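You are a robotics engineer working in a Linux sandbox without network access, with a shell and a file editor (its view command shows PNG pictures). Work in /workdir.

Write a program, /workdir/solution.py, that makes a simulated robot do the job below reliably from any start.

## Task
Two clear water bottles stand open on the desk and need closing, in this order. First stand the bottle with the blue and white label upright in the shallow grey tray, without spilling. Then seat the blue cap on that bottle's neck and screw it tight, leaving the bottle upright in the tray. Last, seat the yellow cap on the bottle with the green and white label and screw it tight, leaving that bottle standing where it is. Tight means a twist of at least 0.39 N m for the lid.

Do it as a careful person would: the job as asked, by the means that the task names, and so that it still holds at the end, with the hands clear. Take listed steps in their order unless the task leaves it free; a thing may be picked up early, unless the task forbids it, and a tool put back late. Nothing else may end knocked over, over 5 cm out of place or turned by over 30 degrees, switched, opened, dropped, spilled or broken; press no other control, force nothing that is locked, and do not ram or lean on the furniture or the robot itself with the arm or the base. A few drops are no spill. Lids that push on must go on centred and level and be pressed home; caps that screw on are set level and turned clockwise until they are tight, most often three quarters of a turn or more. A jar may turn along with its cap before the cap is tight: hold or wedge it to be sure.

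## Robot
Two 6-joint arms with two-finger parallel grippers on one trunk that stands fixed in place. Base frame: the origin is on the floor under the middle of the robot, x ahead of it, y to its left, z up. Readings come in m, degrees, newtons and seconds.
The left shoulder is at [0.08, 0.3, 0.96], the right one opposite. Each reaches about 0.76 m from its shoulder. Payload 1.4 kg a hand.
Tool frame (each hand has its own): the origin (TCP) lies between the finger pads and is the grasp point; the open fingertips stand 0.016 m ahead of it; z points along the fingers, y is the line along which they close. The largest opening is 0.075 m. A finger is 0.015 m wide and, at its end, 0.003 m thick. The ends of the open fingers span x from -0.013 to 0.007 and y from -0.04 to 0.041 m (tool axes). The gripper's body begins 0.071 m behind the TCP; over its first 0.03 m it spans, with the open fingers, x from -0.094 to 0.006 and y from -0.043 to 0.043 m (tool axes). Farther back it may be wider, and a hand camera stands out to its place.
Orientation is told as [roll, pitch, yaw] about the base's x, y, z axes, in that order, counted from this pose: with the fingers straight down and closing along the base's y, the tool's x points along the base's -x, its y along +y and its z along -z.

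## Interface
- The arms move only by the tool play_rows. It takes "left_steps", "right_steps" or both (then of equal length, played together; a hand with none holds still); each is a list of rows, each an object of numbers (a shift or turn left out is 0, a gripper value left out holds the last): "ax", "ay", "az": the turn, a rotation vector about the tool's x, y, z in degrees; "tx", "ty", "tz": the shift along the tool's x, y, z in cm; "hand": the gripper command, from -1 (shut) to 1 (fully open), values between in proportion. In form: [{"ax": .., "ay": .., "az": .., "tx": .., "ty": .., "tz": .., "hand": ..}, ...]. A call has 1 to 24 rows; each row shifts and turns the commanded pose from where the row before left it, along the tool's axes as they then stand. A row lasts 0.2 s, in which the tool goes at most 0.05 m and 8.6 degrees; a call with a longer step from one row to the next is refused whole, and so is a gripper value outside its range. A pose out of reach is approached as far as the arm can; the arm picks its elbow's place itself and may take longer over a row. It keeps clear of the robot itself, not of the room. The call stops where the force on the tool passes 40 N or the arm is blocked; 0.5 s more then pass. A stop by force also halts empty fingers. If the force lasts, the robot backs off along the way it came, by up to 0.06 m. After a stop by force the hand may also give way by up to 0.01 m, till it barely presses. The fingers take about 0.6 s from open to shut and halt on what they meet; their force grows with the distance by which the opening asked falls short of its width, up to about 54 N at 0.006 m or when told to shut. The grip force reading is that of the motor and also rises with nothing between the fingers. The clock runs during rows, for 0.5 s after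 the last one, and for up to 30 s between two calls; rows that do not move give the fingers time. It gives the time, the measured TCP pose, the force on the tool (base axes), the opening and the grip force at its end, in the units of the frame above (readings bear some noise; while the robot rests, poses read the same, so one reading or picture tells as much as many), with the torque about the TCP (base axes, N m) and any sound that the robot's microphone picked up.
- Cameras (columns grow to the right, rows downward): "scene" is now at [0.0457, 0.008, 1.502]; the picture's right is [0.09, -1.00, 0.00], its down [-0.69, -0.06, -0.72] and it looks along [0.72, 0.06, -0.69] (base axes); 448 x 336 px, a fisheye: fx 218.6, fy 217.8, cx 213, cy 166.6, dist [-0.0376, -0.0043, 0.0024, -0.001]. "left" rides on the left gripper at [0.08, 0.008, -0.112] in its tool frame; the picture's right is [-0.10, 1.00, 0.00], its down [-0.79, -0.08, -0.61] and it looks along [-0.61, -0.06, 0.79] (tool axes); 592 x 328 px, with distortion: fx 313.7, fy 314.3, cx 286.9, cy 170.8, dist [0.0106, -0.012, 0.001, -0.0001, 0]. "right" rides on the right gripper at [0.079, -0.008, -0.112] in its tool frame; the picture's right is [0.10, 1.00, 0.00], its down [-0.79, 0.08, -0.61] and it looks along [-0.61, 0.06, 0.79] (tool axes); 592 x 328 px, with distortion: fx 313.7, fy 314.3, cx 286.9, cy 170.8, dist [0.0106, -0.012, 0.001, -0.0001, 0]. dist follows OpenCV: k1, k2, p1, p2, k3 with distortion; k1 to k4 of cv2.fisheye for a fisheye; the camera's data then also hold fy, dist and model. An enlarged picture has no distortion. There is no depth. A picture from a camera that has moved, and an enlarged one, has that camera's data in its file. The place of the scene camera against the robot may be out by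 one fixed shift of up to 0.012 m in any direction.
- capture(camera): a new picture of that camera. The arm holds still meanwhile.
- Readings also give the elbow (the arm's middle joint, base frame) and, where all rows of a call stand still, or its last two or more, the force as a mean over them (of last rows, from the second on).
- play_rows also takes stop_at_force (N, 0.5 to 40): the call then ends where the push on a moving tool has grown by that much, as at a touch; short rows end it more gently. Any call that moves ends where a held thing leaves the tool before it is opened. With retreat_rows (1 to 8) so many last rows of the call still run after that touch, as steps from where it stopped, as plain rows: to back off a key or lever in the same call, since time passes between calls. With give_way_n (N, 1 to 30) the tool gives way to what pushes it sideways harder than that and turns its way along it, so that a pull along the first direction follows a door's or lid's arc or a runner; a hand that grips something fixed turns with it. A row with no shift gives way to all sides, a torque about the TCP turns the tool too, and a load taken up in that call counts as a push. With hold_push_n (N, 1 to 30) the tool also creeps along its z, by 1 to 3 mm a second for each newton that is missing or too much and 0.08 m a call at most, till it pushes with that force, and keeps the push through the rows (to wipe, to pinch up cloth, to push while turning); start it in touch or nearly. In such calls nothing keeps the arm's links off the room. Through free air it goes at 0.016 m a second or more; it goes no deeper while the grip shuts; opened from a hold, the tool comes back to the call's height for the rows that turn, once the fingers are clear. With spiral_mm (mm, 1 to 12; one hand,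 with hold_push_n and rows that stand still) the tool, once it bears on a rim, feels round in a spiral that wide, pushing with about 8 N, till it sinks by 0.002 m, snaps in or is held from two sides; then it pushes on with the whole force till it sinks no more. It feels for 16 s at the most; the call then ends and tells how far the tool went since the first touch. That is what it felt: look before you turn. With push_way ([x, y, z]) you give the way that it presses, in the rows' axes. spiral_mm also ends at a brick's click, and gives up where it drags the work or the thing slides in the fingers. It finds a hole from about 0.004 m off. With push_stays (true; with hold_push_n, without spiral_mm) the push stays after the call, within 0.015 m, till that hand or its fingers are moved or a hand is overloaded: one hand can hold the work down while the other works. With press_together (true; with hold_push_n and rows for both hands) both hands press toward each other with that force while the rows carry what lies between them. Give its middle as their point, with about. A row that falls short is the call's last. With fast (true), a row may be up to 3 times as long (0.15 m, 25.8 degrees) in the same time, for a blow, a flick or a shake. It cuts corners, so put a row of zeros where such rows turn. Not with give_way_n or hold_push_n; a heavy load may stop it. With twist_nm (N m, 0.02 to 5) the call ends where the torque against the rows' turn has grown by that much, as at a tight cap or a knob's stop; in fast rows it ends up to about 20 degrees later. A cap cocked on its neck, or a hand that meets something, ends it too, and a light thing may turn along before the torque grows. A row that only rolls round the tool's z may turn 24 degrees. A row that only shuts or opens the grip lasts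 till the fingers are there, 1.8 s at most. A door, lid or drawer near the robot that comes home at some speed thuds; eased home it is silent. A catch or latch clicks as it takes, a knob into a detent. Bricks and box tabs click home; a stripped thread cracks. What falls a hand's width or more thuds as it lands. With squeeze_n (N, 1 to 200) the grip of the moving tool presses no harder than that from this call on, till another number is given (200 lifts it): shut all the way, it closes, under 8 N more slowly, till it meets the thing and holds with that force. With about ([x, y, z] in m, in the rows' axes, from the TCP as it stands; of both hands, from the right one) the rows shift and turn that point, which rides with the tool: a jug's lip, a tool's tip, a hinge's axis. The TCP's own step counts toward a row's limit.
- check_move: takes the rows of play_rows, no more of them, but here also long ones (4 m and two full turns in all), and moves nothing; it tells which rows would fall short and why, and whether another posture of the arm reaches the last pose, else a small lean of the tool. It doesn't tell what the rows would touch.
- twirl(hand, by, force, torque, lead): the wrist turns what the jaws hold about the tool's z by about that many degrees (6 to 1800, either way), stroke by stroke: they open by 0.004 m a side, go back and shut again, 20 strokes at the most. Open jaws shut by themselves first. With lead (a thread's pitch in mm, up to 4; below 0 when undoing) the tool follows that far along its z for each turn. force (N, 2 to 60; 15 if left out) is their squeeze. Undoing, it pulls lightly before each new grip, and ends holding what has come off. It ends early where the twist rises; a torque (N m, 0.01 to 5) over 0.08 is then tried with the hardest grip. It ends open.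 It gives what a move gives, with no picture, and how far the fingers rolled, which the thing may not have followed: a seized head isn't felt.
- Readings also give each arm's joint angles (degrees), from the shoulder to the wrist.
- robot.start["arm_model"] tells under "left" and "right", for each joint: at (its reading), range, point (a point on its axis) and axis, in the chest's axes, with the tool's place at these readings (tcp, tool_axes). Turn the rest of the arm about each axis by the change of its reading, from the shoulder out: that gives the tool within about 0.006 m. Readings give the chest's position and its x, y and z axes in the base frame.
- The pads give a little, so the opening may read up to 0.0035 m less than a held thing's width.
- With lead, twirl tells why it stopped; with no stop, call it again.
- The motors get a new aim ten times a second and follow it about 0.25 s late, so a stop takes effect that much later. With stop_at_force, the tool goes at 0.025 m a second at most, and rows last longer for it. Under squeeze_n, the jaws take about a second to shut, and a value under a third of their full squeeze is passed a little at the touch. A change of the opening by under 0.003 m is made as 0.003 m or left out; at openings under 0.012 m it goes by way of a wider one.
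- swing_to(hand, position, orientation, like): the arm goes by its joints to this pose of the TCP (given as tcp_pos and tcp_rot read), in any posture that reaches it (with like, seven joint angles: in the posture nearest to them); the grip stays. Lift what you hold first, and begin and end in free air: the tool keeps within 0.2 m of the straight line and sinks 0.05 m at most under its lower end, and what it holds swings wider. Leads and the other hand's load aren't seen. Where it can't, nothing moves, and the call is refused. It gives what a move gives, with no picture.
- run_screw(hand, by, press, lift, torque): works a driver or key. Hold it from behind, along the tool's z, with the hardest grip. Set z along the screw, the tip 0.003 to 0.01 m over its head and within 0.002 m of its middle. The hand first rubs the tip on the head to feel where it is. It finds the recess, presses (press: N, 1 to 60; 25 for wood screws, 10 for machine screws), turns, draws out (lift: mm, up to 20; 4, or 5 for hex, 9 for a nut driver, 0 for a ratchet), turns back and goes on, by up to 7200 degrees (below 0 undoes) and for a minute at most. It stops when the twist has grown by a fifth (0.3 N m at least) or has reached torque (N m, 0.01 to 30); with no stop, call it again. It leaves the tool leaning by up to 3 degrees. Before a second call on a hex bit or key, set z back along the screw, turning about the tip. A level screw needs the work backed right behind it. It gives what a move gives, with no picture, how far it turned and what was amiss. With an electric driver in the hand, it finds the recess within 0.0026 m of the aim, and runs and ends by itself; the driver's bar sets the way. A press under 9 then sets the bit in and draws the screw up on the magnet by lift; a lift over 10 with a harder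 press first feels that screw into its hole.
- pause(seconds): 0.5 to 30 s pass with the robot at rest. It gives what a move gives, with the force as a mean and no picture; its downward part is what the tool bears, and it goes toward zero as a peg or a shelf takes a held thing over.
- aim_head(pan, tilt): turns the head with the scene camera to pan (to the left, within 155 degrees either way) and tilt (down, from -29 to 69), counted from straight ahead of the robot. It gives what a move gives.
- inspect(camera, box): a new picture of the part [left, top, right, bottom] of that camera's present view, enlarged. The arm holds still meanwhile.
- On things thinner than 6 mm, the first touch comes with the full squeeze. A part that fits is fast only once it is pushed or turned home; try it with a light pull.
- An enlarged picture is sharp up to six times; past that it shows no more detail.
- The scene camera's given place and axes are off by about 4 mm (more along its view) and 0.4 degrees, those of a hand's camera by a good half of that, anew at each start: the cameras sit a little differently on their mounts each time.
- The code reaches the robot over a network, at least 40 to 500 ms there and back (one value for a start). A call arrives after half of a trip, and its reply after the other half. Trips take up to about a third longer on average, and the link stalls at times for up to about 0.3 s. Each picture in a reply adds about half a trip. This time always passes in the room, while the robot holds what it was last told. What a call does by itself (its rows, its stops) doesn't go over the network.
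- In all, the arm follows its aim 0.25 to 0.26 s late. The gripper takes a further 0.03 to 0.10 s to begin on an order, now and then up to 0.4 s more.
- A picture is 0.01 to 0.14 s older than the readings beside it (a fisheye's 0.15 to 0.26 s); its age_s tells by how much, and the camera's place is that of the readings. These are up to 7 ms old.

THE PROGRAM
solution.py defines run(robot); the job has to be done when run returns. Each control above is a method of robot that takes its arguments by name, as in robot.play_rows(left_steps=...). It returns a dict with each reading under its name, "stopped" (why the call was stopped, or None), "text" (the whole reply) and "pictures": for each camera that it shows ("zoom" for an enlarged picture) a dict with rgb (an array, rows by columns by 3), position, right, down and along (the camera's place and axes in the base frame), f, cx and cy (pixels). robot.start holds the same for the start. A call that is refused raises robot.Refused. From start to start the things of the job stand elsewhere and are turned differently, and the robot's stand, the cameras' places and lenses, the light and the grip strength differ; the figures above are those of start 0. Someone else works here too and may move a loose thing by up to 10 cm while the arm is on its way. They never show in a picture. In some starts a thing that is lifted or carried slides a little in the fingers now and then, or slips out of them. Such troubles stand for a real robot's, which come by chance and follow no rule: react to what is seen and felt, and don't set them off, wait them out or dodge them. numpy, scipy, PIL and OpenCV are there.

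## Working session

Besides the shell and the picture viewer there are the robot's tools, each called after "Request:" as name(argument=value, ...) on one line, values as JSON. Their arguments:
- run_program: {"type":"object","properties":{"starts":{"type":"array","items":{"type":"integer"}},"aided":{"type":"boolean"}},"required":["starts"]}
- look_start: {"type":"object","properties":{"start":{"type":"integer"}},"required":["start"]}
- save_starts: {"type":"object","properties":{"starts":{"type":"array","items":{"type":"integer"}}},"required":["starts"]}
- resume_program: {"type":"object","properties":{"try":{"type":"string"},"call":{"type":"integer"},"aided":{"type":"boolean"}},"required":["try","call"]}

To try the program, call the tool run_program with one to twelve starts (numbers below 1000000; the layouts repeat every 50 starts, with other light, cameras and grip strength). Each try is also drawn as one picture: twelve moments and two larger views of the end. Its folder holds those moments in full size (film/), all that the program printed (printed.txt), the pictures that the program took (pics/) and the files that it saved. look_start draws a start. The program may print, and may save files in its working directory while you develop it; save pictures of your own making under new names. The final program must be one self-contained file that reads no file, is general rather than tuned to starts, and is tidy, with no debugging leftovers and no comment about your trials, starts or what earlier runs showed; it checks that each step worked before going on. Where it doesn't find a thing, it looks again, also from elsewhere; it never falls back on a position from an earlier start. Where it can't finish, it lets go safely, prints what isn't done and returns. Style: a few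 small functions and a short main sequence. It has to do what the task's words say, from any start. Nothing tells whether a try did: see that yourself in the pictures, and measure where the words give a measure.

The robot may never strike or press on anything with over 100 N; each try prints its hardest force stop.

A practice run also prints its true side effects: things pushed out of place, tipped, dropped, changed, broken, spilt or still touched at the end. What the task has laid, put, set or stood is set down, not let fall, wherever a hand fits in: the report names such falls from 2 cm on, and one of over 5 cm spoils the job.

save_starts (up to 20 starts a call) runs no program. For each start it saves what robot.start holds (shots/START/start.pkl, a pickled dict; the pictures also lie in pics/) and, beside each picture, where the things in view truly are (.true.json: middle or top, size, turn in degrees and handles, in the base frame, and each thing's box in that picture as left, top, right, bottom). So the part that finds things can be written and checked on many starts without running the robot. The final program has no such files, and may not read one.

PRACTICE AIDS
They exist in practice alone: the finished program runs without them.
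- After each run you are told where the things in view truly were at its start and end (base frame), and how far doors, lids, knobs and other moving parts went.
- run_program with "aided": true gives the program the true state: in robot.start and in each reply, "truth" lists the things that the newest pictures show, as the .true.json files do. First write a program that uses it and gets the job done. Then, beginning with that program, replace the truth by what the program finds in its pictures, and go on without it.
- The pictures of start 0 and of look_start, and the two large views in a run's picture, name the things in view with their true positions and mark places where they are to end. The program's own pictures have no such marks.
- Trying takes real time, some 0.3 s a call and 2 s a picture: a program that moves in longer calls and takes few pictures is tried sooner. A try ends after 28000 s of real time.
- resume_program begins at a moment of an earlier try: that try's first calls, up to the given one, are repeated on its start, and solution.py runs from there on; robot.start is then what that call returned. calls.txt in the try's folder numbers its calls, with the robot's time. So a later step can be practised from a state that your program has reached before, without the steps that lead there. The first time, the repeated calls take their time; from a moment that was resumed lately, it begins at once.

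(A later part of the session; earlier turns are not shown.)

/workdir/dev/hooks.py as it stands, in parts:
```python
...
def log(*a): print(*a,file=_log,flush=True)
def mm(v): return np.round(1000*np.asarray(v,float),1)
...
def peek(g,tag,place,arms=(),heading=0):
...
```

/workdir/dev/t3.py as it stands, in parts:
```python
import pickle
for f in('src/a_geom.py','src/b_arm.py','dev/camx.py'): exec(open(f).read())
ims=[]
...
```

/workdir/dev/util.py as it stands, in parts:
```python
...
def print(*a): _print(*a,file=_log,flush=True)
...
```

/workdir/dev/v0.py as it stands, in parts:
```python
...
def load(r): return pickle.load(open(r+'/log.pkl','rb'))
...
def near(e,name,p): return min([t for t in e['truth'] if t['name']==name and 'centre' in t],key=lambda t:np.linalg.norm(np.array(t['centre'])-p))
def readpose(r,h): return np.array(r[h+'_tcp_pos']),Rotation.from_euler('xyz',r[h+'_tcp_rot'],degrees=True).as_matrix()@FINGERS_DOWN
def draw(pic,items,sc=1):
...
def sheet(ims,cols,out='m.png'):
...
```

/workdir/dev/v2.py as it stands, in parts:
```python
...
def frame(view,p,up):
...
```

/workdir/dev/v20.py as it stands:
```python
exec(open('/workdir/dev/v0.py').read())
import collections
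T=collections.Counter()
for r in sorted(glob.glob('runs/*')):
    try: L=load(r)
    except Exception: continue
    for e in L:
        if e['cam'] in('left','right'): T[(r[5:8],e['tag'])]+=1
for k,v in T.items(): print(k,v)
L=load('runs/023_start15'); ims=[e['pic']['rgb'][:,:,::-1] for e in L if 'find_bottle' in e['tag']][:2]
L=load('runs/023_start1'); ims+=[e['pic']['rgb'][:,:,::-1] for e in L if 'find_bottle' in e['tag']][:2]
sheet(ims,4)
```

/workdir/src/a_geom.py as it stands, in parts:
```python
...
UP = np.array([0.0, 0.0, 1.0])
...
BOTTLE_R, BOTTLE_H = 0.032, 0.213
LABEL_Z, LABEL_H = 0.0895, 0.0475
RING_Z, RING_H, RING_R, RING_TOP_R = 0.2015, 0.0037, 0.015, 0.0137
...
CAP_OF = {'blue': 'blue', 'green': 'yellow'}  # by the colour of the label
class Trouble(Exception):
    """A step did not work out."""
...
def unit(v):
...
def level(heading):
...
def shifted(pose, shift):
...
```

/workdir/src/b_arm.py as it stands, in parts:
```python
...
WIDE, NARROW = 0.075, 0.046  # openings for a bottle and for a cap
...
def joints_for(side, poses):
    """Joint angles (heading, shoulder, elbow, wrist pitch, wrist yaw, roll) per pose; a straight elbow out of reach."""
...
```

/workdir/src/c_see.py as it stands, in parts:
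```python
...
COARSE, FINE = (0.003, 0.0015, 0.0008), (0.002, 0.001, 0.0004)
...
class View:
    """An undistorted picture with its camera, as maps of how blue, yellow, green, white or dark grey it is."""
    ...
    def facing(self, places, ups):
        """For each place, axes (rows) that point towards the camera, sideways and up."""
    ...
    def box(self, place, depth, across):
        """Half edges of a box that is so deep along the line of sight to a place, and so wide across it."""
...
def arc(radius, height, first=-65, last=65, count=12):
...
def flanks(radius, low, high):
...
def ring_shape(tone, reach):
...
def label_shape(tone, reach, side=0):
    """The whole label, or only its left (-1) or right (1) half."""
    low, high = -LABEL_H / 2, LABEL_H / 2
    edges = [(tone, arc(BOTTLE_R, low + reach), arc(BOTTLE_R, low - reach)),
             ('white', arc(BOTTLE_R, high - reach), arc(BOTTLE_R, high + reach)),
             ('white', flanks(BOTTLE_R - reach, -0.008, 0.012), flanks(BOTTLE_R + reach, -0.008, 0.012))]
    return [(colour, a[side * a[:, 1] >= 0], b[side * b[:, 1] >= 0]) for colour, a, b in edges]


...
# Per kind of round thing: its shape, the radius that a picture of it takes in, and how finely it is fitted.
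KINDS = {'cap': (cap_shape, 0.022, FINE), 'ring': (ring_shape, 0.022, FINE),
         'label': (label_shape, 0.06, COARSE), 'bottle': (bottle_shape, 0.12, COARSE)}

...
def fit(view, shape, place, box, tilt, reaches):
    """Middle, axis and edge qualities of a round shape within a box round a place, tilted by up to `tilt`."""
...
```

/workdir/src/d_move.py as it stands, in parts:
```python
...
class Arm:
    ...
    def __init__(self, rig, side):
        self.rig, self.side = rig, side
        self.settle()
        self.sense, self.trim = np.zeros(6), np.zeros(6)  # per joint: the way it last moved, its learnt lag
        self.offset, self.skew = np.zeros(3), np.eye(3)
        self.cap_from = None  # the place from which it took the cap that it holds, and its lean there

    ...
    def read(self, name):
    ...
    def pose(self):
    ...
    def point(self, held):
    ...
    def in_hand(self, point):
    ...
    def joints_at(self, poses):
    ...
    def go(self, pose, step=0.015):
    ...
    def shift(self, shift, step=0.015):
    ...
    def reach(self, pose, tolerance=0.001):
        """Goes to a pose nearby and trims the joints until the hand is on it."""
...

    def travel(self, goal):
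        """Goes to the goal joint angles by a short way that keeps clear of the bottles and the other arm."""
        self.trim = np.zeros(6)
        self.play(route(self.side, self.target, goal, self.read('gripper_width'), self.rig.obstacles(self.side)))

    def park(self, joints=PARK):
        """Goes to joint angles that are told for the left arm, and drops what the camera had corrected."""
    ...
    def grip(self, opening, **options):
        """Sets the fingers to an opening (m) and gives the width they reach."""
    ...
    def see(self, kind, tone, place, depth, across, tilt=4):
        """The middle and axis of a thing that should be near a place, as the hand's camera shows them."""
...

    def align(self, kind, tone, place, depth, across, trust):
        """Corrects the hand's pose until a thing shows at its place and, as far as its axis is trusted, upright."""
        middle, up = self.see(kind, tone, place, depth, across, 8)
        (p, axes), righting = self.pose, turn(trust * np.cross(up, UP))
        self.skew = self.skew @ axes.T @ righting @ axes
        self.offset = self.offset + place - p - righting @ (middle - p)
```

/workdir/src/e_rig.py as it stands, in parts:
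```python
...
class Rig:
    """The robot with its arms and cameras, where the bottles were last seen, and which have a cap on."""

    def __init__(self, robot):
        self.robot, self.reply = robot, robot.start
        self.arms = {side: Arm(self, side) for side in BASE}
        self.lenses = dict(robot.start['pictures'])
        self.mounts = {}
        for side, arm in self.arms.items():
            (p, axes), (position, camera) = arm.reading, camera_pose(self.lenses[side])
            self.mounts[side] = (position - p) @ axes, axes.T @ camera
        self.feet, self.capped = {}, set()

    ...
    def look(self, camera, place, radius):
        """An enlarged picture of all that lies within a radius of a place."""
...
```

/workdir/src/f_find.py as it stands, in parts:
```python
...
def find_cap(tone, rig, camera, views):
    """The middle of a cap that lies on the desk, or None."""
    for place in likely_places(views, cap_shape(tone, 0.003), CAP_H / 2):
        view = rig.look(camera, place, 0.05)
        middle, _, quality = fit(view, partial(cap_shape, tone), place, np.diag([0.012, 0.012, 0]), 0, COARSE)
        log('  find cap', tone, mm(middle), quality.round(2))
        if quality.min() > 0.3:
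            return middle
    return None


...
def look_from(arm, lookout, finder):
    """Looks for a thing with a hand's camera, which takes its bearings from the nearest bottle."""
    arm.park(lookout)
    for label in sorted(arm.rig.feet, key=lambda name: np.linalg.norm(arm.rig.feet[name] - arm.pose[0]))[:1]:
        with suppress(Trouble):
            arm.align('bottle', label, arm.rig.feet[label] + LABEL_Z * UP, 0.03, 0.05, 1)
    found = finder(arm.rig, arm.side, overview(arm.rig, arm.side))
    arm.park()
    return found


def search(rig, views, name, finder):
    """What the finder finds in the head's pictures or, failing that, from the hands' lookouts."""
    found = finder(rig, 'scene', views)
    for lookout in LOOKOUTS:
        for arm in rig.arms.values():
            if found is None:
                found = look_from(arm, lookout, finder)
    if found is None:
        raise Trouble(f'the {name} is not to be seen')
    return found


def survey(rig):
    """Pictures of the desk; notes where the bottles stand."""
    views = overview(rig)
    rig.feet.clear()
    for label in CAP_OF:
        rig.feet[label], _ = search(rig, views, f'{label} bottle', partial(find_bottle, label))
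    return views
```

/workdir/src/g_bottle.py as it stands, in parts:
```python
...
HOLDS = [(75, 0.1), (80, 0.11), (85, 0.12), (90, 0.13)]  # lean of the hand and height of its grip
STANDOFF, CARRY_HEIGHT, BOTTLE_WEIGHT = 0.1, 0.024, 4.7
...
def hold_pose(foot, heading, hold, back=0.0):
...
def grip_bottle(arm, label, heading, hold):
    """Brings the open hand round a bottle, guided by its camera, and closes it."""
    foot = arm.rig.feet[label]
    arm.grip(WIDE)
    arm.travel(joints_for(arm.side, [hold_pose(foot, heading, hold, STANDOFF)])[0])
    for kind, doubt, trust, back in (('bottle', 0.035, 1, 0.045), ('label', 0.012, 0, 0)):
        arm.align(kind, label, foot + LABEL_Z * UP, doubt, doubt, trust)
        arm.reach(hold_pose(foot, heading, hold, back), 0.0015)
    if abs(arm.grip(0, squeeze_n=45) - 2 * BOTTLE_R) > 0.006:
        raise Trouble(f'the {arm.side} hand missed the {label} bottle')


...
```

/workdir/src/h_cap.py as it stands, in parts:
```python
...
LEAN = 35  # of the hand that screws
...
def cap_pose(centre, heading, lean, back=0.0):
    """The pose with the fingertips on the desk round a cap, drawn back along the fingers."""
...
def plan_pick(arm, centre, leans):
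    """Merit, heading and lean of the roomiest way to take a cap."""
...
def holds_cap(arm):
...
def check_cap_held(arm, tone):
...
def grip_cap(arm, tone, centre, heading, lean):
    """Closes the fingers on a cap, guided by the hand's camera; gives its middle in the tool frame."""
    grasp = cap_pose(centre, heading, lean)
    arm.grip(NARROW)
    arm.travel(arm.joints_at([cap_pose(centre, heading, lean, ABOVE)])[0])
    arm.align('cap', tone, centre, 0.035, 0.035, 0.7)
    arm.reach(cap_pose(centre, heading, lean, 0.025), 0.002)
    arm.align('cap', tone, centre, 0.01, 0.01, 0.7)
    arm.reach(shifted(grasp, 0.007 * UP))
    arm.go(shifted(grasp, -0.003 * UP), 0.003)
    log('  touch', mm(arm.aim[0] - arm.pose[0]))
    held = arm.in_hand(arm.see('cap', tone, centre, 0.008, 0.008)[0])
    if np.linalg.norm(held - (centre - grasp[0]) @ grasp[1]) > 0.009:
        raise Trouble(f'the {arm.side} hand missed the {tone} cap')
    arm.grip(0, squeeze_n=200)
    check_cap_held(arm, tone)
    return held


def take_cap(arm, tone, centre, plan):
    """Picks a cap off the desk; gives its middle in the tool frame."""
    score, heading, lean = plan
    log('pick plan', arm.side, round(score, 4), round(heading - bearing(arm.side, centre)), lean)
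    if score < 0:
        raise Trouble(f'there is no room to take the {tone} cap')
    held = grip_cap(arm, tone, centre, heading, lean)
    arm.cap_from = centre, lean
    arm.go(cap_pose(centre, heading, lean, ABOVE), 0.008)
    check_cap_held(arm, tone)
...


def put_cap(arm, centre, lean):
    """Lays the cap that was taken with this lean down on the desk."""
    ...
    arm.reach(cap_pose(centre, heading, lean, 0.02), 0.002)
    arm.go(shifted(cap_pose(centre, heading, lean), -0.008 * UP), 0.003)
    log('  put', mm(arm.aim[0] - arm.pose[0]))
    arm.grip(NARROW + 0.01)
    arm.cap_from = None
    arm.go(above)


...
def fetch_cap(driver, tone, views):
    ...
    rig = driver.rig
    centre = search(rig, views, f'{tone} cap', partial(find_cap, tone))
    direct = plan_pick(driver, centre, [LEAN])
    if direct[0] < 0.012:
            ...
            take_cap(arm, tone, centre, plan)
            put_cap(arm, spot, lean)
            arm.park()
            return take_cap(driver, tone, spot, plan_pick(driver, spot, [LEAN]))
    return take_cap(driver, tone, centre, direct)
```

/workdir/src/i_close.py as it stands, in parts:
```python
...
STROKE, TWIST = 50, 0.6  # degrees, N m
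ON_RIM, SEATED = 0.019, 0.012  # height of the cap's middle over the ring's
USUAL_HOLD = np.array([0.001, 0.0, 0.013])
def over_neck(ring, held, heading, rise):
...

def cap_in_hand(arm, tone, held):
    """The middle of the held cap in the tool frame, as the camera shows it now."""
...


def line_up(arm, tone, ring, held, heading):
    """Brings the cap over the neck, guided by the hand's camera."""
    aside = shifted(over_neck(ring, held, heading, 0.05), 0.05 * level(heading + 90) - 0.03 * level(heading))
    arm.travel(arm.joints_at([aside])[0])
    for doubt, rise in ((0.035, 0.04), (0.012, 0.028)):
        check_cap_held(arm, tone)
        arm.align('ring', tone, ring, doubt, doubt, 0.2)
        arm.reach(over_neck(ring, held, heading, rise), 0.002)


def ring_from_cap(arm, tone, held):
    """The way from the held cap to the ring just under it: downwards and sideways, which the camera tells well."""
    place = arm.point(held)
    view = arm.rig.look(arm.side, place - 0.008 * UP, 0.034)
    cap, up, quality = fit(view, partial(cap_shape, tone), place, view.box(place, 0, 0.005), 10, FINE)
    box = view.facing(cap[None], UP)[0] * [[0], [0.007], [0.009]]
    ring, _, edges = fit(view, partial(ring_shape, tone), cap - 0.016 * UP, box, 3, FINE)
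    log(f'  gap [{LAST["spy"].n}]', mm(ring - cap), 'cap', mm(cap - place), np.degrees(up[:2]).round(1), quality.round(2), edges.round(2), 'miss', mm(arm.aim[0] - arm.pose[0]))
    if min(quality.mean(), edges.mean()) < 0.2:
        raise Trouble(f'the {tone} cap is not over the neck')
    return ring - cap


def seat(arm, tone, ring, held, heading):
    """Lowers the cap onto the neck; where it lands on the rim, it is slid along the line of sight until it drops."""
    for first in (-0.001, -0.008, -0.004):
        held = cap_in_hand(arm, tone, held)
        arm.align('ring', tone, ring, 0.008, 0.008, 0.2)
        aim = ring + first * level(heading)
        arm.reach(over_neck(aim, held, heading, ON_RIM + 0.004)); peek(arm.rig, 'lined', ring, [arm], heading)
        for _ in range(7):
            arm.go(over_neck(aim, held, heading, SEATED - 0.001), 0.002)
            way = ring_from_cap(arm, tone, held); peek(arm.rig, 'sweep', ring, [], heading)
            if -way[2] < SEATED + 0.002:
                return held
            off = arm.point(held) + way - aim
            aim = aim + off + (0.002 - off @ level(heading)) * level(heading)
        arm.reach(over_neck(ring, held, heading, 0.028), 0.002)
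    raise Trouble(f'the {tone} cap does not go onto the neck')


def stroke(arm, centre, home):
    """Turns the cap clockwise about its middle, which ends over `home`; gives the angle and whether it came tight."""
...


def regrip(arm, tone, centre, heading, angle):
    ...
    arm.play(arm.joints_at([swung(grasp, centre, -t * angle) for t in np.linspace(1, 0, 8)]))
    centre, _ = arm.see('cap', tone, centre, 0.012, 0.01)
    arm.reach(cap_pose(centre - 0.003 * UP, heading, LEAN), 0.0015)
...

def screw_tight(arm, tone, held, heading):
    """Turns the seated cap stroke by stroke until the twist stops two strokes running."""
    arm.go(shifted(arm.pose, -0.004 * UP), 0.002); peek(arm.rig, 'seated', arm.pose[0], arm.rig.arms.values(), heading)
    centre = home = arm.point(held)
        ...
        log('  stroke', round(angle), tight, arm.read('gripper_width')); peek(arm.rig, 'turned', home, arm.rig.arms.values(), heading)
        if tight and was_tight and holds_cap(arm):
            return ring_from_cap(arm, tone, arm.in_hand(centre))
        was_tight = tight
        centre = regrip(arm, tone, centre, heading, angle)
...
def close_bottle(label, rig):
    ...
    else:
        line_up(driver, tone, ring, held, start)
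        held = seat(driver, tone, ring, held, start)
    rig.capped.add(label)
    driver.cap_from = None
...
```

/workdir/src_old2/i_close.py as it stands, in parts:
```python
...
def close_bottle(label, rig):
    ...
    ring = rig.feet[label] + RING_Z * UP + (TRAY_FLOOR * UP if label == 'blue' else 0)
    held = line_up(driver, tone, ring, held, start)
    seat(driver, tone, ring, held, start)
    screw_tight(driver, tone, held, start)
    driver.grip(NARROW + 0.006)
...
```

View /workdir/m.png

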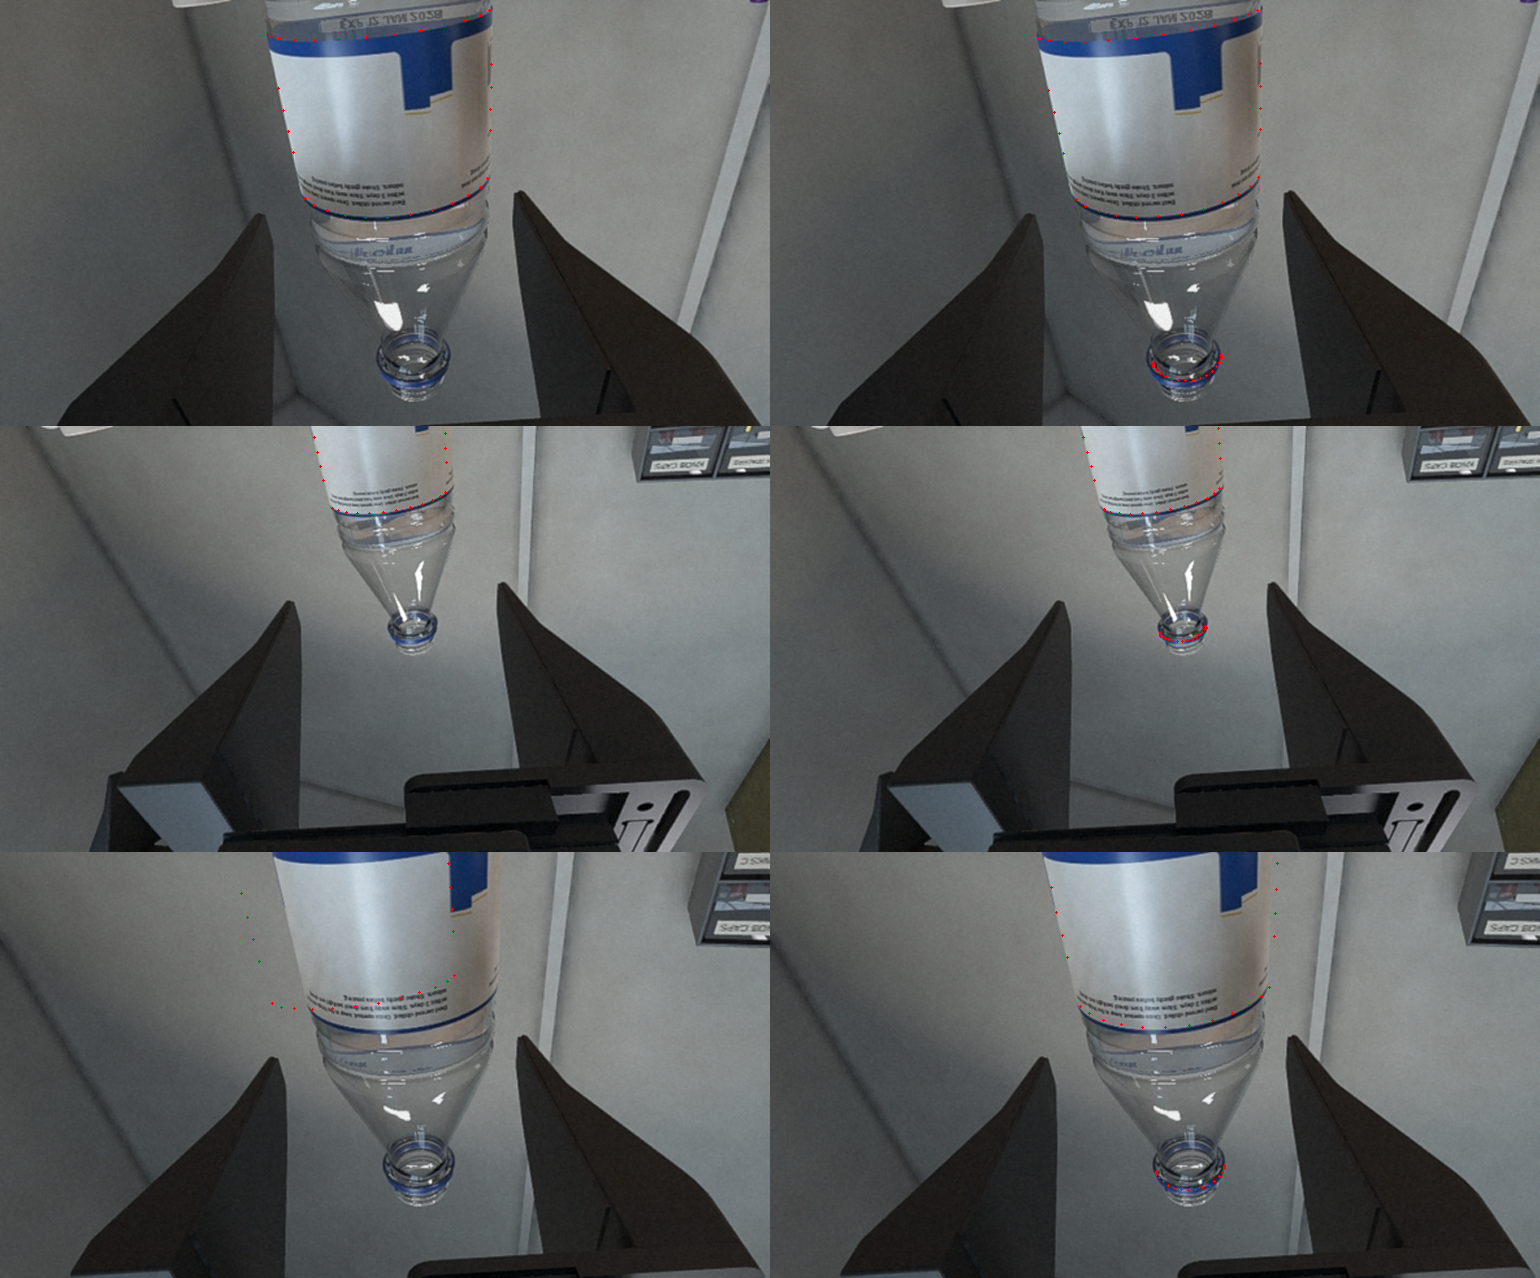

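```bash
cd /workdir && sed -i "s/e\['cam'\] in/e.get('cam') in/" dev/v20.py && python3 dev/v20.py | tail -40
```

```text
('012', 'grip_bottle/sight_label') 9
('012', 'hgrip') 3
('012', 'hlift') 2
('013', 'grip_bottle/sight_label') 6
('013', 'hgrip') 3
('013', 'hlift') 1
('013', 'hover') 1
('013', 'hdown') 1
('013', 'hopen') 1
('014', '<module>/g/st') 11
('017', 'take_cap/sight_cap') 6
('017', 'grip_bottle/sight_label') 4
('017', 'line_up/sight_cap') 2
('017', 'line_up/sight_ring') 6
('017', 'open') 17
('019', 'g/sight_ring') 6
('020', 'align/see/zoom') 13
('020', 'take_cap/see/zoom') 2
('020', 'line_up/see/zoom') 1
('020', 'screw_tight/see/zoom') 7
('021', 'align/see/zoom') 12
('022', 'align/see/zoom') 8
('022', 'state/see/zoom') 25
('023', 'align/see/zoom') 52
('023', 'carry/slide/zoom') 10
('023', 'look_from/overview/zoom') 24
('023', 'look_from/find_cap/zoom') 22
('023', 'grip_cap/see/zoom') 5
('023', 'cap_in_hand/see/zoom') 6
('023', 'seat/ring_from_cap/zoom') 24
('023', 'regrip/see/zoom') 3
```

View /workdir/m.png

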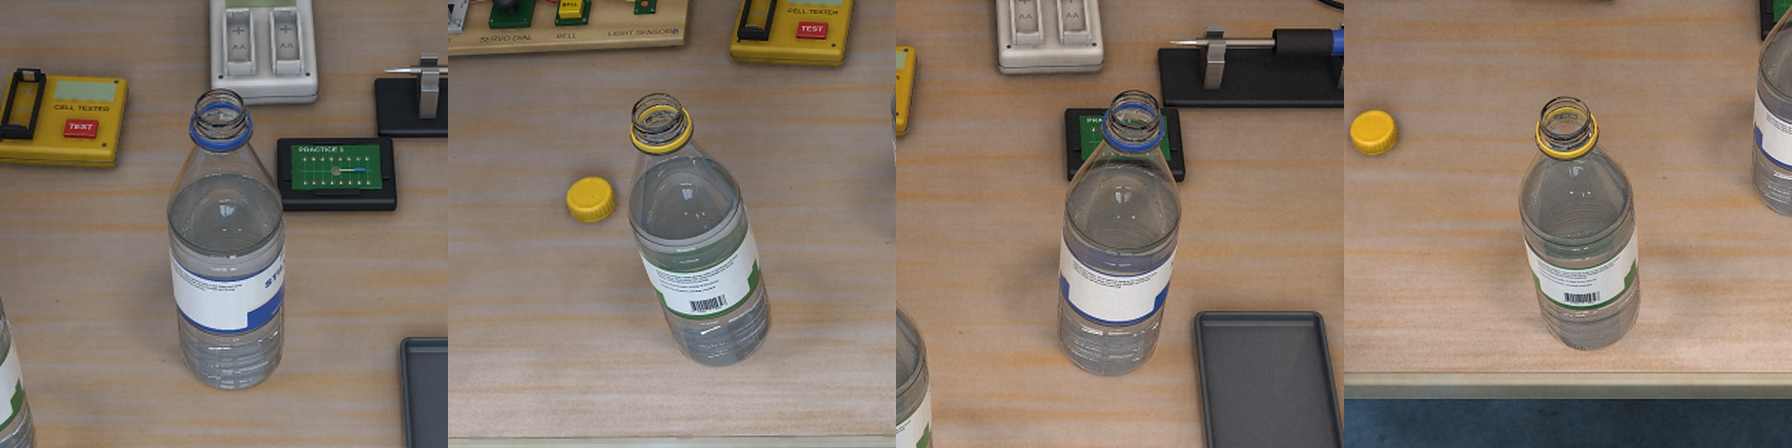

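```bash
cd /workdir && cat > dev/v21.py <<'E'
exec(open('/workdir/dev/v0.py').read())
def bottle2(label,reach,side=0,mode=0):
    low,high=-LABEL_H/2,LABEL_H/2; rise=(RING_Z-LABEL_Z)*UP
    e=[(label,arc(BOTTLE_R,low+reach),arc(BOTTLE_R,low-reach)),
       ('white',arc(BOTTLE_R,high-reach),arc(BOTTLE_R,high+min(reach,.0009))),
       ('white',flanks(BOTTLE_R-reach,-.008,.012),flanks(BOTTLE_R+reach,-.008,.012))]
    ring=ring_shape(CAP_OF[label],reach)
    return e+[(t,a+rise,b+rise) for t,a,b in ([ring[0],ring[2]] if mode==0 else ring if mode==1 else [ring[1],ring[2]])]
P=[]
for r in sorted(glob.glob('runs/02[0-3]_*')):
    for e in load(r):
        if e.get('cam') in('left','right') and e['tag']=='align/see/zoom':
            p,ax=readpose(e['read'],e['cam'])
            if ax[2,2]>-.4: P.append((r,e))
ims=[]
for r,e in P:
    v=View(e['pic']); p,ax=readpose(e['read'],e['cam']); b=near(e,'water bottle',p); place=np.array(b['centre'])+(LABEL_Z-.106)*UP
    print(r[5:],e['n'],round(np.degrees(np.arccos(-ax[2,2]))),end='')
    for k,shape in enumerate([partial(bottle_shape,'blue')]+[partial(bottle2,'blue',mode=m) for m in (0,1)]):
        m,up,q=fit(v,shape,place,v.box(place,.035,.035),8,COARSE); print(' |',np.round(1000*(m-place)).astype(int),np.degrees(up[:2]).round().astype(int),(100*q).round().astype(int),end='')
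    print(); ims.append(cv2.resize(draw(e['pic'],[(shape(.0008),m,up)],1),None,fx=.66,fy=.66,interpolation=cv2.INTER_AREA))
sheet(ims[-24:],4)
E
time python3 dev/v21.py
```

```text
020_start1 17 75 | [-1  0  2] [-3  1] [49 63 73 20 24] | [-1  0  2] [-3  1] [49 63 73 20 24] | [-1  0  2] [-3  1] [49 63 72 19 23 25]
020_start1 19 76 | [-2  3  4] [-2  1] [62 68 78  0  0] | [-2  3  4] [-2  1] [62 68 78  0  0] | [-2  3  4] [-2  1] [62 68 78  0  0  0]
020_start15 17 75 | [1 0 0] [-1  0] [57 75 54 28 27] | [1 0 0] [-1  0] [57 75 54 28 27] | [1 0 0] [-1  0] [57 75 54 28 28 27]
020_start15 19 76 | [1 4 0] [-1  1] [76 73 53  0  0] | [1 4 0] [-1  1] [76 73 53  0  0] | [1 4 0] [-1  1] [76 73 53  0  0  0]
020_start15 65 86 | [-9  0 19] [-4  3] [60 64 48 15 28] | [-9  0 19] [-4  3] [60 64 48 15 28] | [-9 -1 19] [-4  3] [60 65 48 16 16 27]
020_start15 67 89 | [-8 -2 18] [-4  3] [69 77 48 13 16] | [-8 -2 18] [-4  3] [69 77 48 13 16] | [-8 -2 18] [-4  3] [69 77 48 13 14 16]
021_start0 19 75 | [-16   6  14] [-2 -4] [53 76 54 26 36] | [-16   6  14] [-2 -4] [53 76 54 26 36] | [-16   6  14] [-2 -4] [53 76 53 26 27 36]
021_start0 22 79 | [-15   6  13] [-1 -3] [71 74 53  0  0] | [-15   6  13] [-1 -3] [71 74 53  0  0] | [-15   6  13] [-1 -3] [71 74 53  0  0  0]
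021_start18 21 75 | [  7   0 -18] [ 4 -3] [60 49 40 16 18] | [  7   0 -18] [ 4 -3] [60 49 40 16 18] | [  7   1 -18] [ 3 -3] [60 48 40 16 19 19]
021_start18 24 73 | [  9  -1 -13] [ 2 -3] [69 58 36  0  0] | [  9  -1 -13] [ 2 -3] [69 58 36  0  0] | [  9  -1 -13] [ 2 -3] [69 58 36  0  0  0]
021_start2 19 75 | [  4 -10   2] [ 0 -2] [46 47 41 13 24] | [  4 -10   2] [ 0 -2] [47 47 41 13 24] | [ 4 -9  2] [ 0 -2] [47 48 40 12 15 25]
021_start2 23 77 | [  4 -10  -3] [0 1] [54 53 37  0  0] | [  4 -10  -3] [0 1] [54 52 38  0  0] | [ 6 -5  0] [ 2 -4] [36 49 25  0  0  0]
021_start21 19 75 | [-8 -1  7] [-1 -1] [55 64 62 20 30] | [-8 -1  7] [-1 -1] [55 64 62 20 30] | [-8 -1  8] [-1 -1] [56 64 60 19 21 30]
021_start21 22 77 | [-8  0  7] [-1  0] [68 72 67  0  0] | [-8  0  7] [-1  0] [68 72 67  0  0] | [-8  0  7] [-1  0] [68 72 67  0  0  0]
021_start3 19 74 | [  1  -4 -25] [3 0] [55 73 47 29 28] | [  1  -4 -25] [3 0] [55 73 47 29 28] | [  2  -4 -25] [3 0] [55 73 47 29 27 28]
021_start3 21 72 | [  3  -6 -22] [6 2] [57 71 49  0  0] | [  3  -6 -22] [6 2] [57 71 49  0  0] | [  3  -6 -22] [6 2] [57 71 50  0  0  0]
021_start5 19 75 | [-1  1 -7] [0 1] [49 54 32 17 20] | [-1  1 -7] [0 1] [49 54 32 17 20] | [-1  1 -7] [0 1] [49 55 32 17 16 20]
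021_start5 21 74 | [-2  4 -3] [1 0] [59 56 31  0  0] | [-1  3 -4] [0 2] [60 57 44  0  0] | [-1  3 -4] [0 2] [60 58 44  0  0  0]
022_start0 19 75 | [-16   6  14] [-2 -3] [53 76 51 26 34] | [-16   6  14] [-2 -3] [53 76 51 26 34] | [-16   6  15] [-2 -4] [53 77 48 23 27 38]
022_start0 22 79 | [-15   7  13] [-1 -3] [71 75 51  0  0] | [-15   7  13] [-1 -3] [71 75 51  0  0] | [-15   7  13] [-1 -3] [71 75 51  0  0  0]
022_start2 19 75 | [  4 -10   2] [ 0 -2] [44 48 41 13 23] | [  4 -10   2] [ 0 -2] [44 48 41 14 22] | [ 4 -9  2] [ 0 -2] [45 48 40 12 15 24]
022_start2 23 77 | [  4 -14  -4] [0 2] [42 45 48  0  0] | [  4 -13  -5] [1 4] [42 41 53  0  0] | [  4 -11  -3] [2 0] [28 54 45  0  0  0]
022_start3 19 75 | [  1  -4 -25] [4 0] [54 74 50 27 20] | [  1  -4 -25] [4 0] [54 74 50 27 20] | [  1  -4 -25] [3 0] [54 74 49 27 25 20]
022_start3 21 72 | [  3  -5 -23] [6 2] [58 69 48  0  0] | [  3  -5 -23] [6 2] [58 69 48  0  0] | [  3  -5 -23] [6 2] [58 70 47  0  0  0]
022_start5 19 75 | [-1  1 -7] [0 1] [48 55 30 17 12] | [-1  1 -7] [0 1] [48 55 30 17 12] | [-1  1 -7] [0 1] [48 55 30 17 14 12]
022_start5 24 74 | [-1  3 -3] [0 1] [60 57 42  0  0] | [-1  3 -3] [0 1] [59 57 42  0  0] | [-2  5 -2] [ 0 -1] [57 59 29  0  0  0]
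023_start1 19 75 | [-2  0  2] [-3  1] [49 63 74 22 22] | [-2  0  2] [-3  1] [49 63 74 22 22] | [-1  0  2] [-3  1] [49 63 71 21 22 22]
023_start1 21 76 | [-3  3  3] [-2  2] [63 67 80  0  0] | [-3  3  3] [-2  2] [63 67 80  0  0] | [-3  3  3] [-2  2] [63 67 80  0  0  0]
023_start1 128 85 | [ 6 -6 -4] [1 3] [57 65 29 19 25] | [ 6 -6 -4] [1 3] [57 65 29 20 24] | [ 5 -5 -4] [1 3] [55 65 28 20 20 26]
023_start1 130 86 | [ 3 -4 -4] [3 2] [67 73 22 12 13] | [ 3 -4 -5] [3 2] [66 73 23 12 13] | [ 3 -4 -4] [2 2] [68 75 23 12 12  5]
023_start1 197 90 | [ 5 -6 -3] [0 3] [ 0 69 12 20 28] | [ 5 -6 -3] [0 3] [ 0 69 12 20 28] | [ 5 -6 -3] [0 3] [ 0 68 12 21 20 28]
023_start1 201 91 | [ 18 -22   1] [0 7] [ 0 10 33 -1 12] | [ 5 -5 -3] [2 4] [ 0 55  6 11  5] | [19 -4 -4] [-8  4] [ 0 10  1 17 18 12]
023_start1 216 90 | [ 6 -7 -2] [0 3] [ 0 69 12 22 23] | [ 6 -7 -2] [0 3] [ 0 69 12 22 23] | [ 7 -7 -2] [0 3] [ 0 68 13 22 20 23]
023_start1 218 91 | [-10 -14  -5] [8 8] [ 0 11 22  6 13] | [ 5 -5 -4] [3 3] [ 0 41  5  6 11] | [  6 -18  -5] [-7  6] [ 0 12 35  2  3  6]
023_start1 233 90 | [ 7 -6 -2] [0 3] [ 0 69 11 21 26] | [ 7 -6 -2] [0 3] [ 0 69 11 21 25] | [ 8 -7 -2] [0 3] [ 0 69 11 20 20 27]
023_start1 235 91 | [ 5 -5 -4] [2 3] [ 0 53  5 10 12] | [-27  17 -16] [ 7 -2] [ 0  7 30  0 29] | [-1 -1 -6] [-1  5] [ 0 50  7  0 -1 22]
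023_start1 250 90 | [ 6 -6 -3] [0 3] [ 0 70 12 21 23] | [ 6 -6 -3] [0 3] [ 0 70 12 21 23] | [ 8 -7 -2] [0 3] [ 0 68 12 21 20 23]
023_start1 253 91 | [ 4 -3 -4] [-1  3] [ 0 59 10 -1 18] | [ 0 -1 -6] [0 2] [ 0 48 13 -2 20] | [ 20 -14  -1] [-8  8] [ 0 12 13 17 19  6]
023_start15 19 75 | [1 0 0] [-1  0] [57 76 55 28 28] | [1 0 0] [-1  0] [57 76 55 28 28] | [1 0 0] [-1  0] [57 76 54 27 27 29]
023_start15 21 76 | [1 4 1] [-2  0] [74 75 53  0  0] | [1 4 1] [-2  0] [74 75 53  0  0] | [1 4 1] [-2  0] [74 75 53  0  0  0]
023_start15 85 85 | [-9 -1 19] [-4  3] [60 60 37 17 24] | [-9 -1 19] [-4  3] [60 60 37 17 24] | [-9 -2 19] [-4  3] [60 60 36 16 16 25]
023_start15 88 89 | [-8 -2 17] [-4  2] [68 76 38 13 10] | [-8 -2 18] [-4  3] [68 76 38 13 11] | [-8 -2 18] [-4  3] [70 77 37 13 14 11]
023_start15 156 85 | [-9 -2 19] [-4  3] [61 60 37 17 24] | [-9 -2 19] [-4  3] [61 60 37 17 24] | [-9 -2 19] [-4  3] [61 60 37 17 16 24]
023_start15 160 89 | [-7 -2 19] [-4  3] [66 73 36 13 13] | [-7 -2 18] [-4  2] [65 71 37 10 16] | [-7 -2 19] [-4  3] [66 73 36 12 14 14]
023_start15 207 86 | [-9 -1 19] [-4  3] [60 60 37 16 25] | [-9 -1 19] [-4  3] [60 60 37 16 25] | [-9 -1 19] [-4  3] [60 61 37 16 16 25]
023_start15 210 89 | [-9 -2 17] [-4  2] [66 73 36 11 15] | [-9 -2 17] [-4  2] [66 73 36 11 15] | [-8 -3 18] [-4  3] [67 74 35 12 14 12]
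023_start15 273 85 | [-9 -3 21] [-4  3] [58 61 33 16 23] | [-9 -3 21] [-4  3] [58 61 33 16 23] | [-9 -3 21] [-4  3] [58 61 33 16 16 23]
023_start15 276 90 | [-8 -2 18] [-4  2] [63 75 35 11 14] | [-8 -2 18] [-4  2] [63 75 35 11 14] | [-8 -3 19] [-4  3] [65 77 33 11 14  8]
real	0m54.002s
user	0m53.791s
sys	0m0.257s
```

```bash
cd /workdir && cp -r src src_old3 && python3 - <<'E'
def sub(p,a,b):
    s=open(p).read(); assert s.count(a)==1,(p,a,s.count(a)); open(p,'w').write(s.replace(a,b))
sub('src/c_see.py',"arc(BOTTLE_R, high + reach))","arc(BOTTLE_R, high + min(reach, STRIPE / 2)))")
sub('src/a_geom.py',"LABEL_Z, LABEL_H = 0.0895, 0.0475","LABEL_Z, LABEL_H, STRIPE = 0.0895, 0.0475, 0.0018")
sub('src/c_see.py',"""(ring_shape, 0.022, FINE),
         'label': (label_shape, 0.06, COARSE), 'bottle': (bottle_shape, 0.12, COARSE)}""","""(ring_shape, 0.022, FINE),
         'bottle': (bottle_shape, 0.1, COARSE)}""")
sub('src/d_move.py',"""    def align(self, kind, tone, place, depth, across, trust):""","""    def align(self, kind, tone, place, doubt, trust):""")
sub('src/d_move.py',"self.see(kind, tone, place, depth, across, 8)","self.see(kind, tone, place, doubt, doubt, 8 if trust else 3)")
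sub('src/d_move.py',"""    def travel(self, goal):""","""    def land(self):
        \"\"\"Lowers the hand until something holds it up.\"\"\"
        for _ in range(10):
            self.shift(-0.004 * UP, 0.002)
            if self.pose[0][2] - self.aim[0][2] > 0.005:
                return
        raise Trouble(f'the {self.side} hand meets nothing')

    def travel(self, goal):""")
sub('src/f_find.py',"LABEL_Z * UP, 0.03, 0.05, 1)","LABEL_Z * UP, 0.045, 1)")
sub('src/f_find.py',"if quality.min() > 0.3:","if quality.min() > 0.15 and quality.mean() > 0.38:")
sub('src/f_find.py','''notes where the bottles stand."""''','''notes where the bottles stand and where loose caps show."""''')
sub('src/f_find.py',"""partial(find_bottle, label))
    return views""","""partial(find_bottle, label))
        cap = None if label in rig.capped else find_cap(CAP_OF[label], rig, 'scene', views)
        if cap is not None:
            rig.caps[CAP_OF[label]] = cap
    return views""")
sub('src/f_find.py','''def search(rig, views, name, finder):
    """What the finder finds in the head's pictures or, failing that, from the hands' lookouts."""
    found = finder(rig, 'scene', views)
''','''def search(rig, views, name, finder):
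    """What the finder finds in the head's pictures or, failing that, from the hands' lookouts."""
    found = finder(rig, 'scene', views)
''')
sub('src/e_rig.py',"self.feet, self.capped = {}, set()","self.feet, self.caps, self.capped = {}, {}, set()")
sub('src/e_rig.py',"where the bottles were last seen, and which have a cap on.","where bottles and loose caps were last seen, and which caps are on.")
sub('src/g_bottle.py',"""    foot = arm.rig.feet[label]
    arm.grip(WIDE)
    arm.travel(joints_for(arm.side, [hold_pose(foot, heading, hold, STANDOFF)])[0])
    for kind, doubt, trust, back in (('bottle', 0.035, 1, 0.045), ('label', 0.012, 0, 0)):
        arm.align(kind, label, foot + LABEL_Z * UP, doubt, doubt, trust)
        arm.reach(hold_pose(foot, heading, hold, back), 0.0015)
""","""    foot, low = arm.rig.feet[label], min(hold, HOLDS[1])  # from a higher hold the label is not all in view
    arm.grip(WIDE)
    arm.travel(joints_for(arm.side, [hold_pose(foot, heading, low, STANDOFF)])[0])
    arm.align('bottle', label, foot + LABEL_Z * UP, 0.035, 1)
    arm.reach(hold_pose(foot, heading, low, 0.055), 0.0015)
    arm.align('bottle', label, foot + LABEL_Z * UP, 0.01, 0)
    arm.reach(hold_pose(foot, heading, hold), 0.0015)
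""")
sub('src/h_cap.py',"centre, 0.035, 0.035, 0.7)","centre, 0.035, 0.7)")
sub('src/h_cap.py',"centre, 0.01, 0.01, 0.7)","centre, 0.01, 0.7)")
sub('src/h_cap.py',"arm.see('cap', tone, centre, 0.008, 0.008)","arm.see('cap', tone, centre, 0, 0.008)")
sub('src/h_cap.py',"> 0.009:","> 0.007:")
sub('src/h_cap.py',"""    centre = search(rig, views, f'{tone} cap', partial(find_cap, tone))
""","""    centre = rig.caps.pop(tone) if tone in rig.caps else search(rig, views, f'{tone} cap', partial(find_cap, tone))
""")
sub('src/h_cap.py',"def put_cap(arm, centre, lean):","def put_cap(arm, tone, centre, lean):")
sub('src/h_cap.py',"arm.cap_from = centre, lean","arm.cap_from = tone, centre, lean")
sub('src/d_move.py',"# the place from which it took the cap that it holds, and its lean there","# the colour of the cap that it holds, the place it took it from and its lean there")
sub('src/h_cap.py',"""    arm.go(shifted(cap_pose(centre, heading, lean), -0.008 * UP), 0.003)
    log('  put', mm(arm.aim[0] - arm.pose[0]))
    arm.grip(NARROW + 0.01)
    arm.cap_from = None
""","""    arm.land()
    log('  put', mm(arm.pose[0] - cap_pose(centre, heading, lean)[0]))
    arm.grip(NARROW + 0.01)
    arm.cap_from, arm.rig.caps[tone] = None, centre
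""")
sub('src/h_cap.py',"""            put_cap(arm, spot, lean)
            arm.park()
            return take_cap(driver, tone, spot, plan_pick(driver, spot, [LEAN]))
""","""            put_cap(arm, tone, spot, lean)
            arm.park()
            centre = rig.caps.pop(tone)
            direct = plan_pick(driver, centre, [LEAN])
""")
s=open('src/i_close.py').read()
a=s.index('def cap_in_hand'); b=s.index('def stroke(')
s=s[:a]+'''def line_up(arm, tone, ring, held, heading):
    """Brings the cap over the neck, guided by the hand's camera; gives its middle in the tool frame."""
    aside = shifted(over_neck(ring, held, heading, 0.05), 0.05 * level(heading + 90) - 0.03 * level(heading))
    arm.travel(arm.joints_at([aside])[0])
    for doubt in (0.035, 0.012):
        check_cap_held(arm, tone)
        arm.align('ring', tone, ring, doubt, 0.2)
        held = arm.in_hand(arm.see('cap', tone, arm.point(held), 0, 0.01, 10)[0])
        arm.reach(over_neck(ring, held, heading, 0.035), 0.002)
    return held


def ring_from_cap(arm, tone, held):
    """The way from the held cap to the ring, taken to be equally far ahead, and the line of sight to the ring."""
    check_cap_held(arm, tone)
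    place = arm.point(held)
    view = arm.rig.look(arm.side, place - 0.01 * UP, 0.036)
    cap, up, quality = fit(view, partial(cap_shape, tone), place, view.box(place, 0, 0.005), 10, FINE)
    box = view.facing(cap[None], UP)[0] * [[0], [0.008], [0.012]]
    ring, _, edges = fit(view, partial(ring_shape, tone), cap - 0.0185 * UP, box, 3, FINE)
    log(f'  gap [{LAST["spy"].n}] left/down', mm([(cap - ring) @ view.facing(cap[None], UP)[0][1] * -1, (cap - ring)[2]]), 'cap', mm(cap - place), np.degrees(up[:2]).round(1), quality.round(2), edges.round(2), 'z', mm(place[2]), 'miss', mm(arm.aim[0] - arm.pose[0]))
    if min(quality.mean(), edges.mean()) < 0.2:
        raise Trouble(f'the {tone} cap is not over the neck')
    return ring - cap, unit(ring - view.position)


def seat(arm, tone, ring, held, heading):
    """Sets the cap down until it drops onto the neck.

    One camera tells distance poorly, but a cap that rests on the rim is at a known height over the ring,
    which fixes the ring on its line of sight.
    """
    aim, rim = ring + 0.008 * level(heading), 0.0
    for nudge in (0, 0, 2, -2, 4, -4, 1, -1, 6, -6, 0):
        arm.reach(over_neck(aim, held, heading, ON_RIM + 0.008), 0.0015)
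        arm.go(over_neck(aim, held, heading, ON_RIM + 0.002), 0.002)
        arm.land()
        (way, sight), height = ring_from_cap(arm, tone, held), arm.point(held)[2]; peek(arm.rig, 'sweep', ring, [], heading)
        if rim - height > 0.003 and -way[2] < (ON_RIM + SEATED) / 2:
            return
        arm.shift(0.012 * UP, 0.004)
        rim = max(rim, height)
        aim = aim + way - sight * (way[2] + ON_RIM) / sight[2] + 0.001 * nudge * level(heading)
        aim[2] = rim - ON_RIM
    raise Trouble(f'the {tone} cap does not go onto the neck')


'''+s[b:]
open('src/i_close.py','w').write(s)
sub('src/i_close.py',"ON_RIM, SEATED = 0.019, 0.012","ON_RIM, SEATED = 0.02, 0.014")
sub('src/i_close.py',"centre, 0.012, 0.01)","centre, 0.003, 0.01)")
sub('src/i_close.py',"    arm.go(shifted(arm.pose, -0.004 * UP), 0.002); peek","    peek")
sub('src/i_close.py',"""        if tight and was_tight and holds_cap(arm):
            return ring_from_cap(arm, tone, arm.in_hand(centre))
""","""        way, _ = ring_from_cap(arm, tone, arm.in_hand(centre))
        if tight and was_tight:
            return way
""")
sub('src/i_close.py',"""        line_up(driver, tone, ring, held, start)
        held = seat(driver, tone, ring, held, start)
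""","""        held = line_up(driver, tone, ring, held, start)
        seat(driver, tone, ring, held, start)
""")
E
./mk.sh dev/s11.py
```

```text
(no output)
```

Request:
run_program(starts=[1,15], aided=true)

```text
start 1: the program ran to its end; ended at 862 s after 594 calls; force stops 0; side effects: cell tray was pushed out of place; picture: runs/024_start1/film.png
truly, at the start (base frame, m): water bottle middle [0.494, -0.066, 0.866], turned 19.0 degrees; grey battery tray top [0.43, -0.16, 0.763], turned 0.0 degrees; water bottle middle [0.398, 0.071, 0.866], turned 153.0 degrees; lid middle [0.53, -0.24, 0.766], turned -90.0 degrees; grey battery tray middle [0.43, -0.16, 0.766], turned 0.0 degrees; lid middle [0.53, 0.23, 0.766], turned -90.0 degrees; soldering iron middle [0.711, -0.205, 0.799], turned -90.0 degrees; green practice board middle [0.645, -0.085, 0.774], turned -90.0 degrees; steel board holder middle [0.645, -0.085, 0.767], turned -90.0 degrees; soldering iron rest middle [0.71, -0.19, 0.783], turned -90.0 degrees; transistor bag middle [0.657, 0.5, 0.765]; test button middle [0.676, 0.088, 0.78], slid to -0.0 (shut 0.0, open 0.002); yellow battery tester middle [0.695, 0.105, 0.774], turned -94.0 degrees; experiment board middle [0.75, 0.31, 0.78], turned -87.0 degrees; top desk drawer middle [0.535, -0.569, 0.618], slid to 0.0 (shut 0.0, open 0.36); kitchen scale tare button middle [0.674, -0.575, 0.779], slid to -0.0 (shut 0.0, open 0.002)
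truly, at the end (base frame, m): water bottle middle [0.419, -0.227, 0.87], turned 19.0 degrees; grey battery tray top [0.406, -0.228, 0.763], turned 2.0 degrees; water bottle middle [0.398, 0.071, 0.866], turned 153.0 degrees; lid middle [0.419, -0.227, 0.975], turned 13.0 degrees; grey battery tray middle [0.406, -0.228, 0.766], turned 2.0 degrees; lid middle [0.53, 0.23, 0.766], turned -90.0 degrees
truly, parts that move: test button slides from 0 (shut) to 2 (open) mm: -0 at the start, -0 to -0 on the way, -0 at the end; top desk drawer slides from 0 (shut) to 360 (open) mm: 0 at the start, 0 to 0 on the way, 0 at the end; kitchen scale tare button slides from 0 (shut) to 2 (open) mm: -0 at the start, -0 to -0 on the way, -0 at the end; spray head slides from 0 (shut) to 5 (open) mm: -0 at the start, -0 to -0 on the way, -0 at the end; second bay contact spring slides from 0 (shut) to 2 (open) mm: -0 at the start, -0 to -0 on the way, -0 at the end; first bay contact spring slides from 0 (shut) to 2 (open) mm: -0 at the start, -0 to -0 on the way, -0 at the end; yellow propeller turns from 0 (shut) to 360 (open) degrees: -0 at the start, -0 to -0 on the way, -0 at the end; yellow bell button slides from 0 (shut) to 2 (open) mm: -0 at the start, -0 to -0 on the way, -0 at the end
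trying again: the right arm was stopped in row 5 (right hand): the held thing left the tool
trying again: the blue cap does not go onto the neck
trying again: the blue cap is not where it was
trying again: the blue cap does not go onto the neck
trying again: the blue cap is not over the neck
trying again: the blue cap is not over the neck
not done: close the blue bottle; close the green bottle

start 15: the program ran to its end; ended at 542 s after 392 calls; force stops 0; side effects: none; picture: runs/024_start15/film.png
truly, at the start (base frame, m): water bottle middle [0.553, 0.033, 0.866], turned -1.0 degrees; grey battery tray top [0.48, -0.11, 0.763], turned 0.0 degrees; water bottle middle [0.481, 0.178, 0.866], turned 164.0 degrees; lid middle [0.58, 0.28, 0.766], turned -90.0 degrees; grey battery tray middle [0.48, -0.11, 0.766], turned 0.0 degrees; lid middle [0.58, -0.19, 0.766], turned -90.0 degrees; test button middle [0.726, 0.138, 0.78], slid to -0.0 (shut 0.0, open 0.002); soldering iron middle [0.761, -0.155, 0.799], turned -90.0 degrees; top desk drawer middle [0.585, -0.519, 0.618], slid to 0.0 (shut 0.0, open 0.36); yellow battery tester middle [0.745, 0.155, 0.774], turned -94.0 degrees; empty white reel middle [0.635, -0.595, 0.772], turned -70.0 degrees; soldering iron rest middle [0.76, -0.14, 0.783], turned -90.0 degrees; green practice board middle [0.695, -0.035, 0.774], turned -90.0 degrees; steel board holder middle [0.695, -0.035, 0.767], turned -90.0 degrees; experiment board middle [0.8, 0.36, 0.78], turned -87.0 degrees
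truly, at the end (base frame, m): water bottle middle [0.485, -0.114, 0.87], turned 24.0 degrees; grey battery tray top [0.481, -0.11, 0.763], turned 0.0 degrees; water bottle middle [0.483, 0.177, 0.866], turned 155.0 degrees; lid middle [0.483, 0.177, 0.97], turned 36.0 degrees; lid middle [0.485, -0.114, 0.974], turned -6.0 degrees; grey battery tray middle [0.481, -0.11, 0.766], turned 0.0 degrees
truly, parts that move: test button slides from 0 (shut) to 2 (open) mm: -0 at the start, -0 to -0 on the way, -0 at the end; top desk drawer slides from 0 (shut) to 360 (open) mm: 0 at the start, 0 to 0 on the way, 0 at the end; yellow bell button slides from 0 (shut) to 2 (open) mm: -0 at the start, -0 to -0 on the way, -0 at the end; spray head slides from 0 (shut) to 5 (open) mm: -0 at the start, -0 to -0 on the way, -0 at the end; servo dial turns from 0 (shut) to 180 (open) degrees: 0 at the start, 0 to 0 on the way, 0 at the end; second bay contact spring slides from 0 (shut) to 2 (open) mm: -0 at the start, -0 to -0 on the way, -0 at the end; first bay contact spring slides from 0 (shut) to 2 (open) mm: -0 at the start, -0 to -0 on the way, -0 at the end; yellow propeller turns from 0 (shut) to 360 (open) degrees: -0 at the start, -0 to -0 on the way, -0 at the end
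trying again: the yellow cap is not over the neck
trying again: the right hand missed the green bottle
trying again: the right hand missed the green bottle
all done
```

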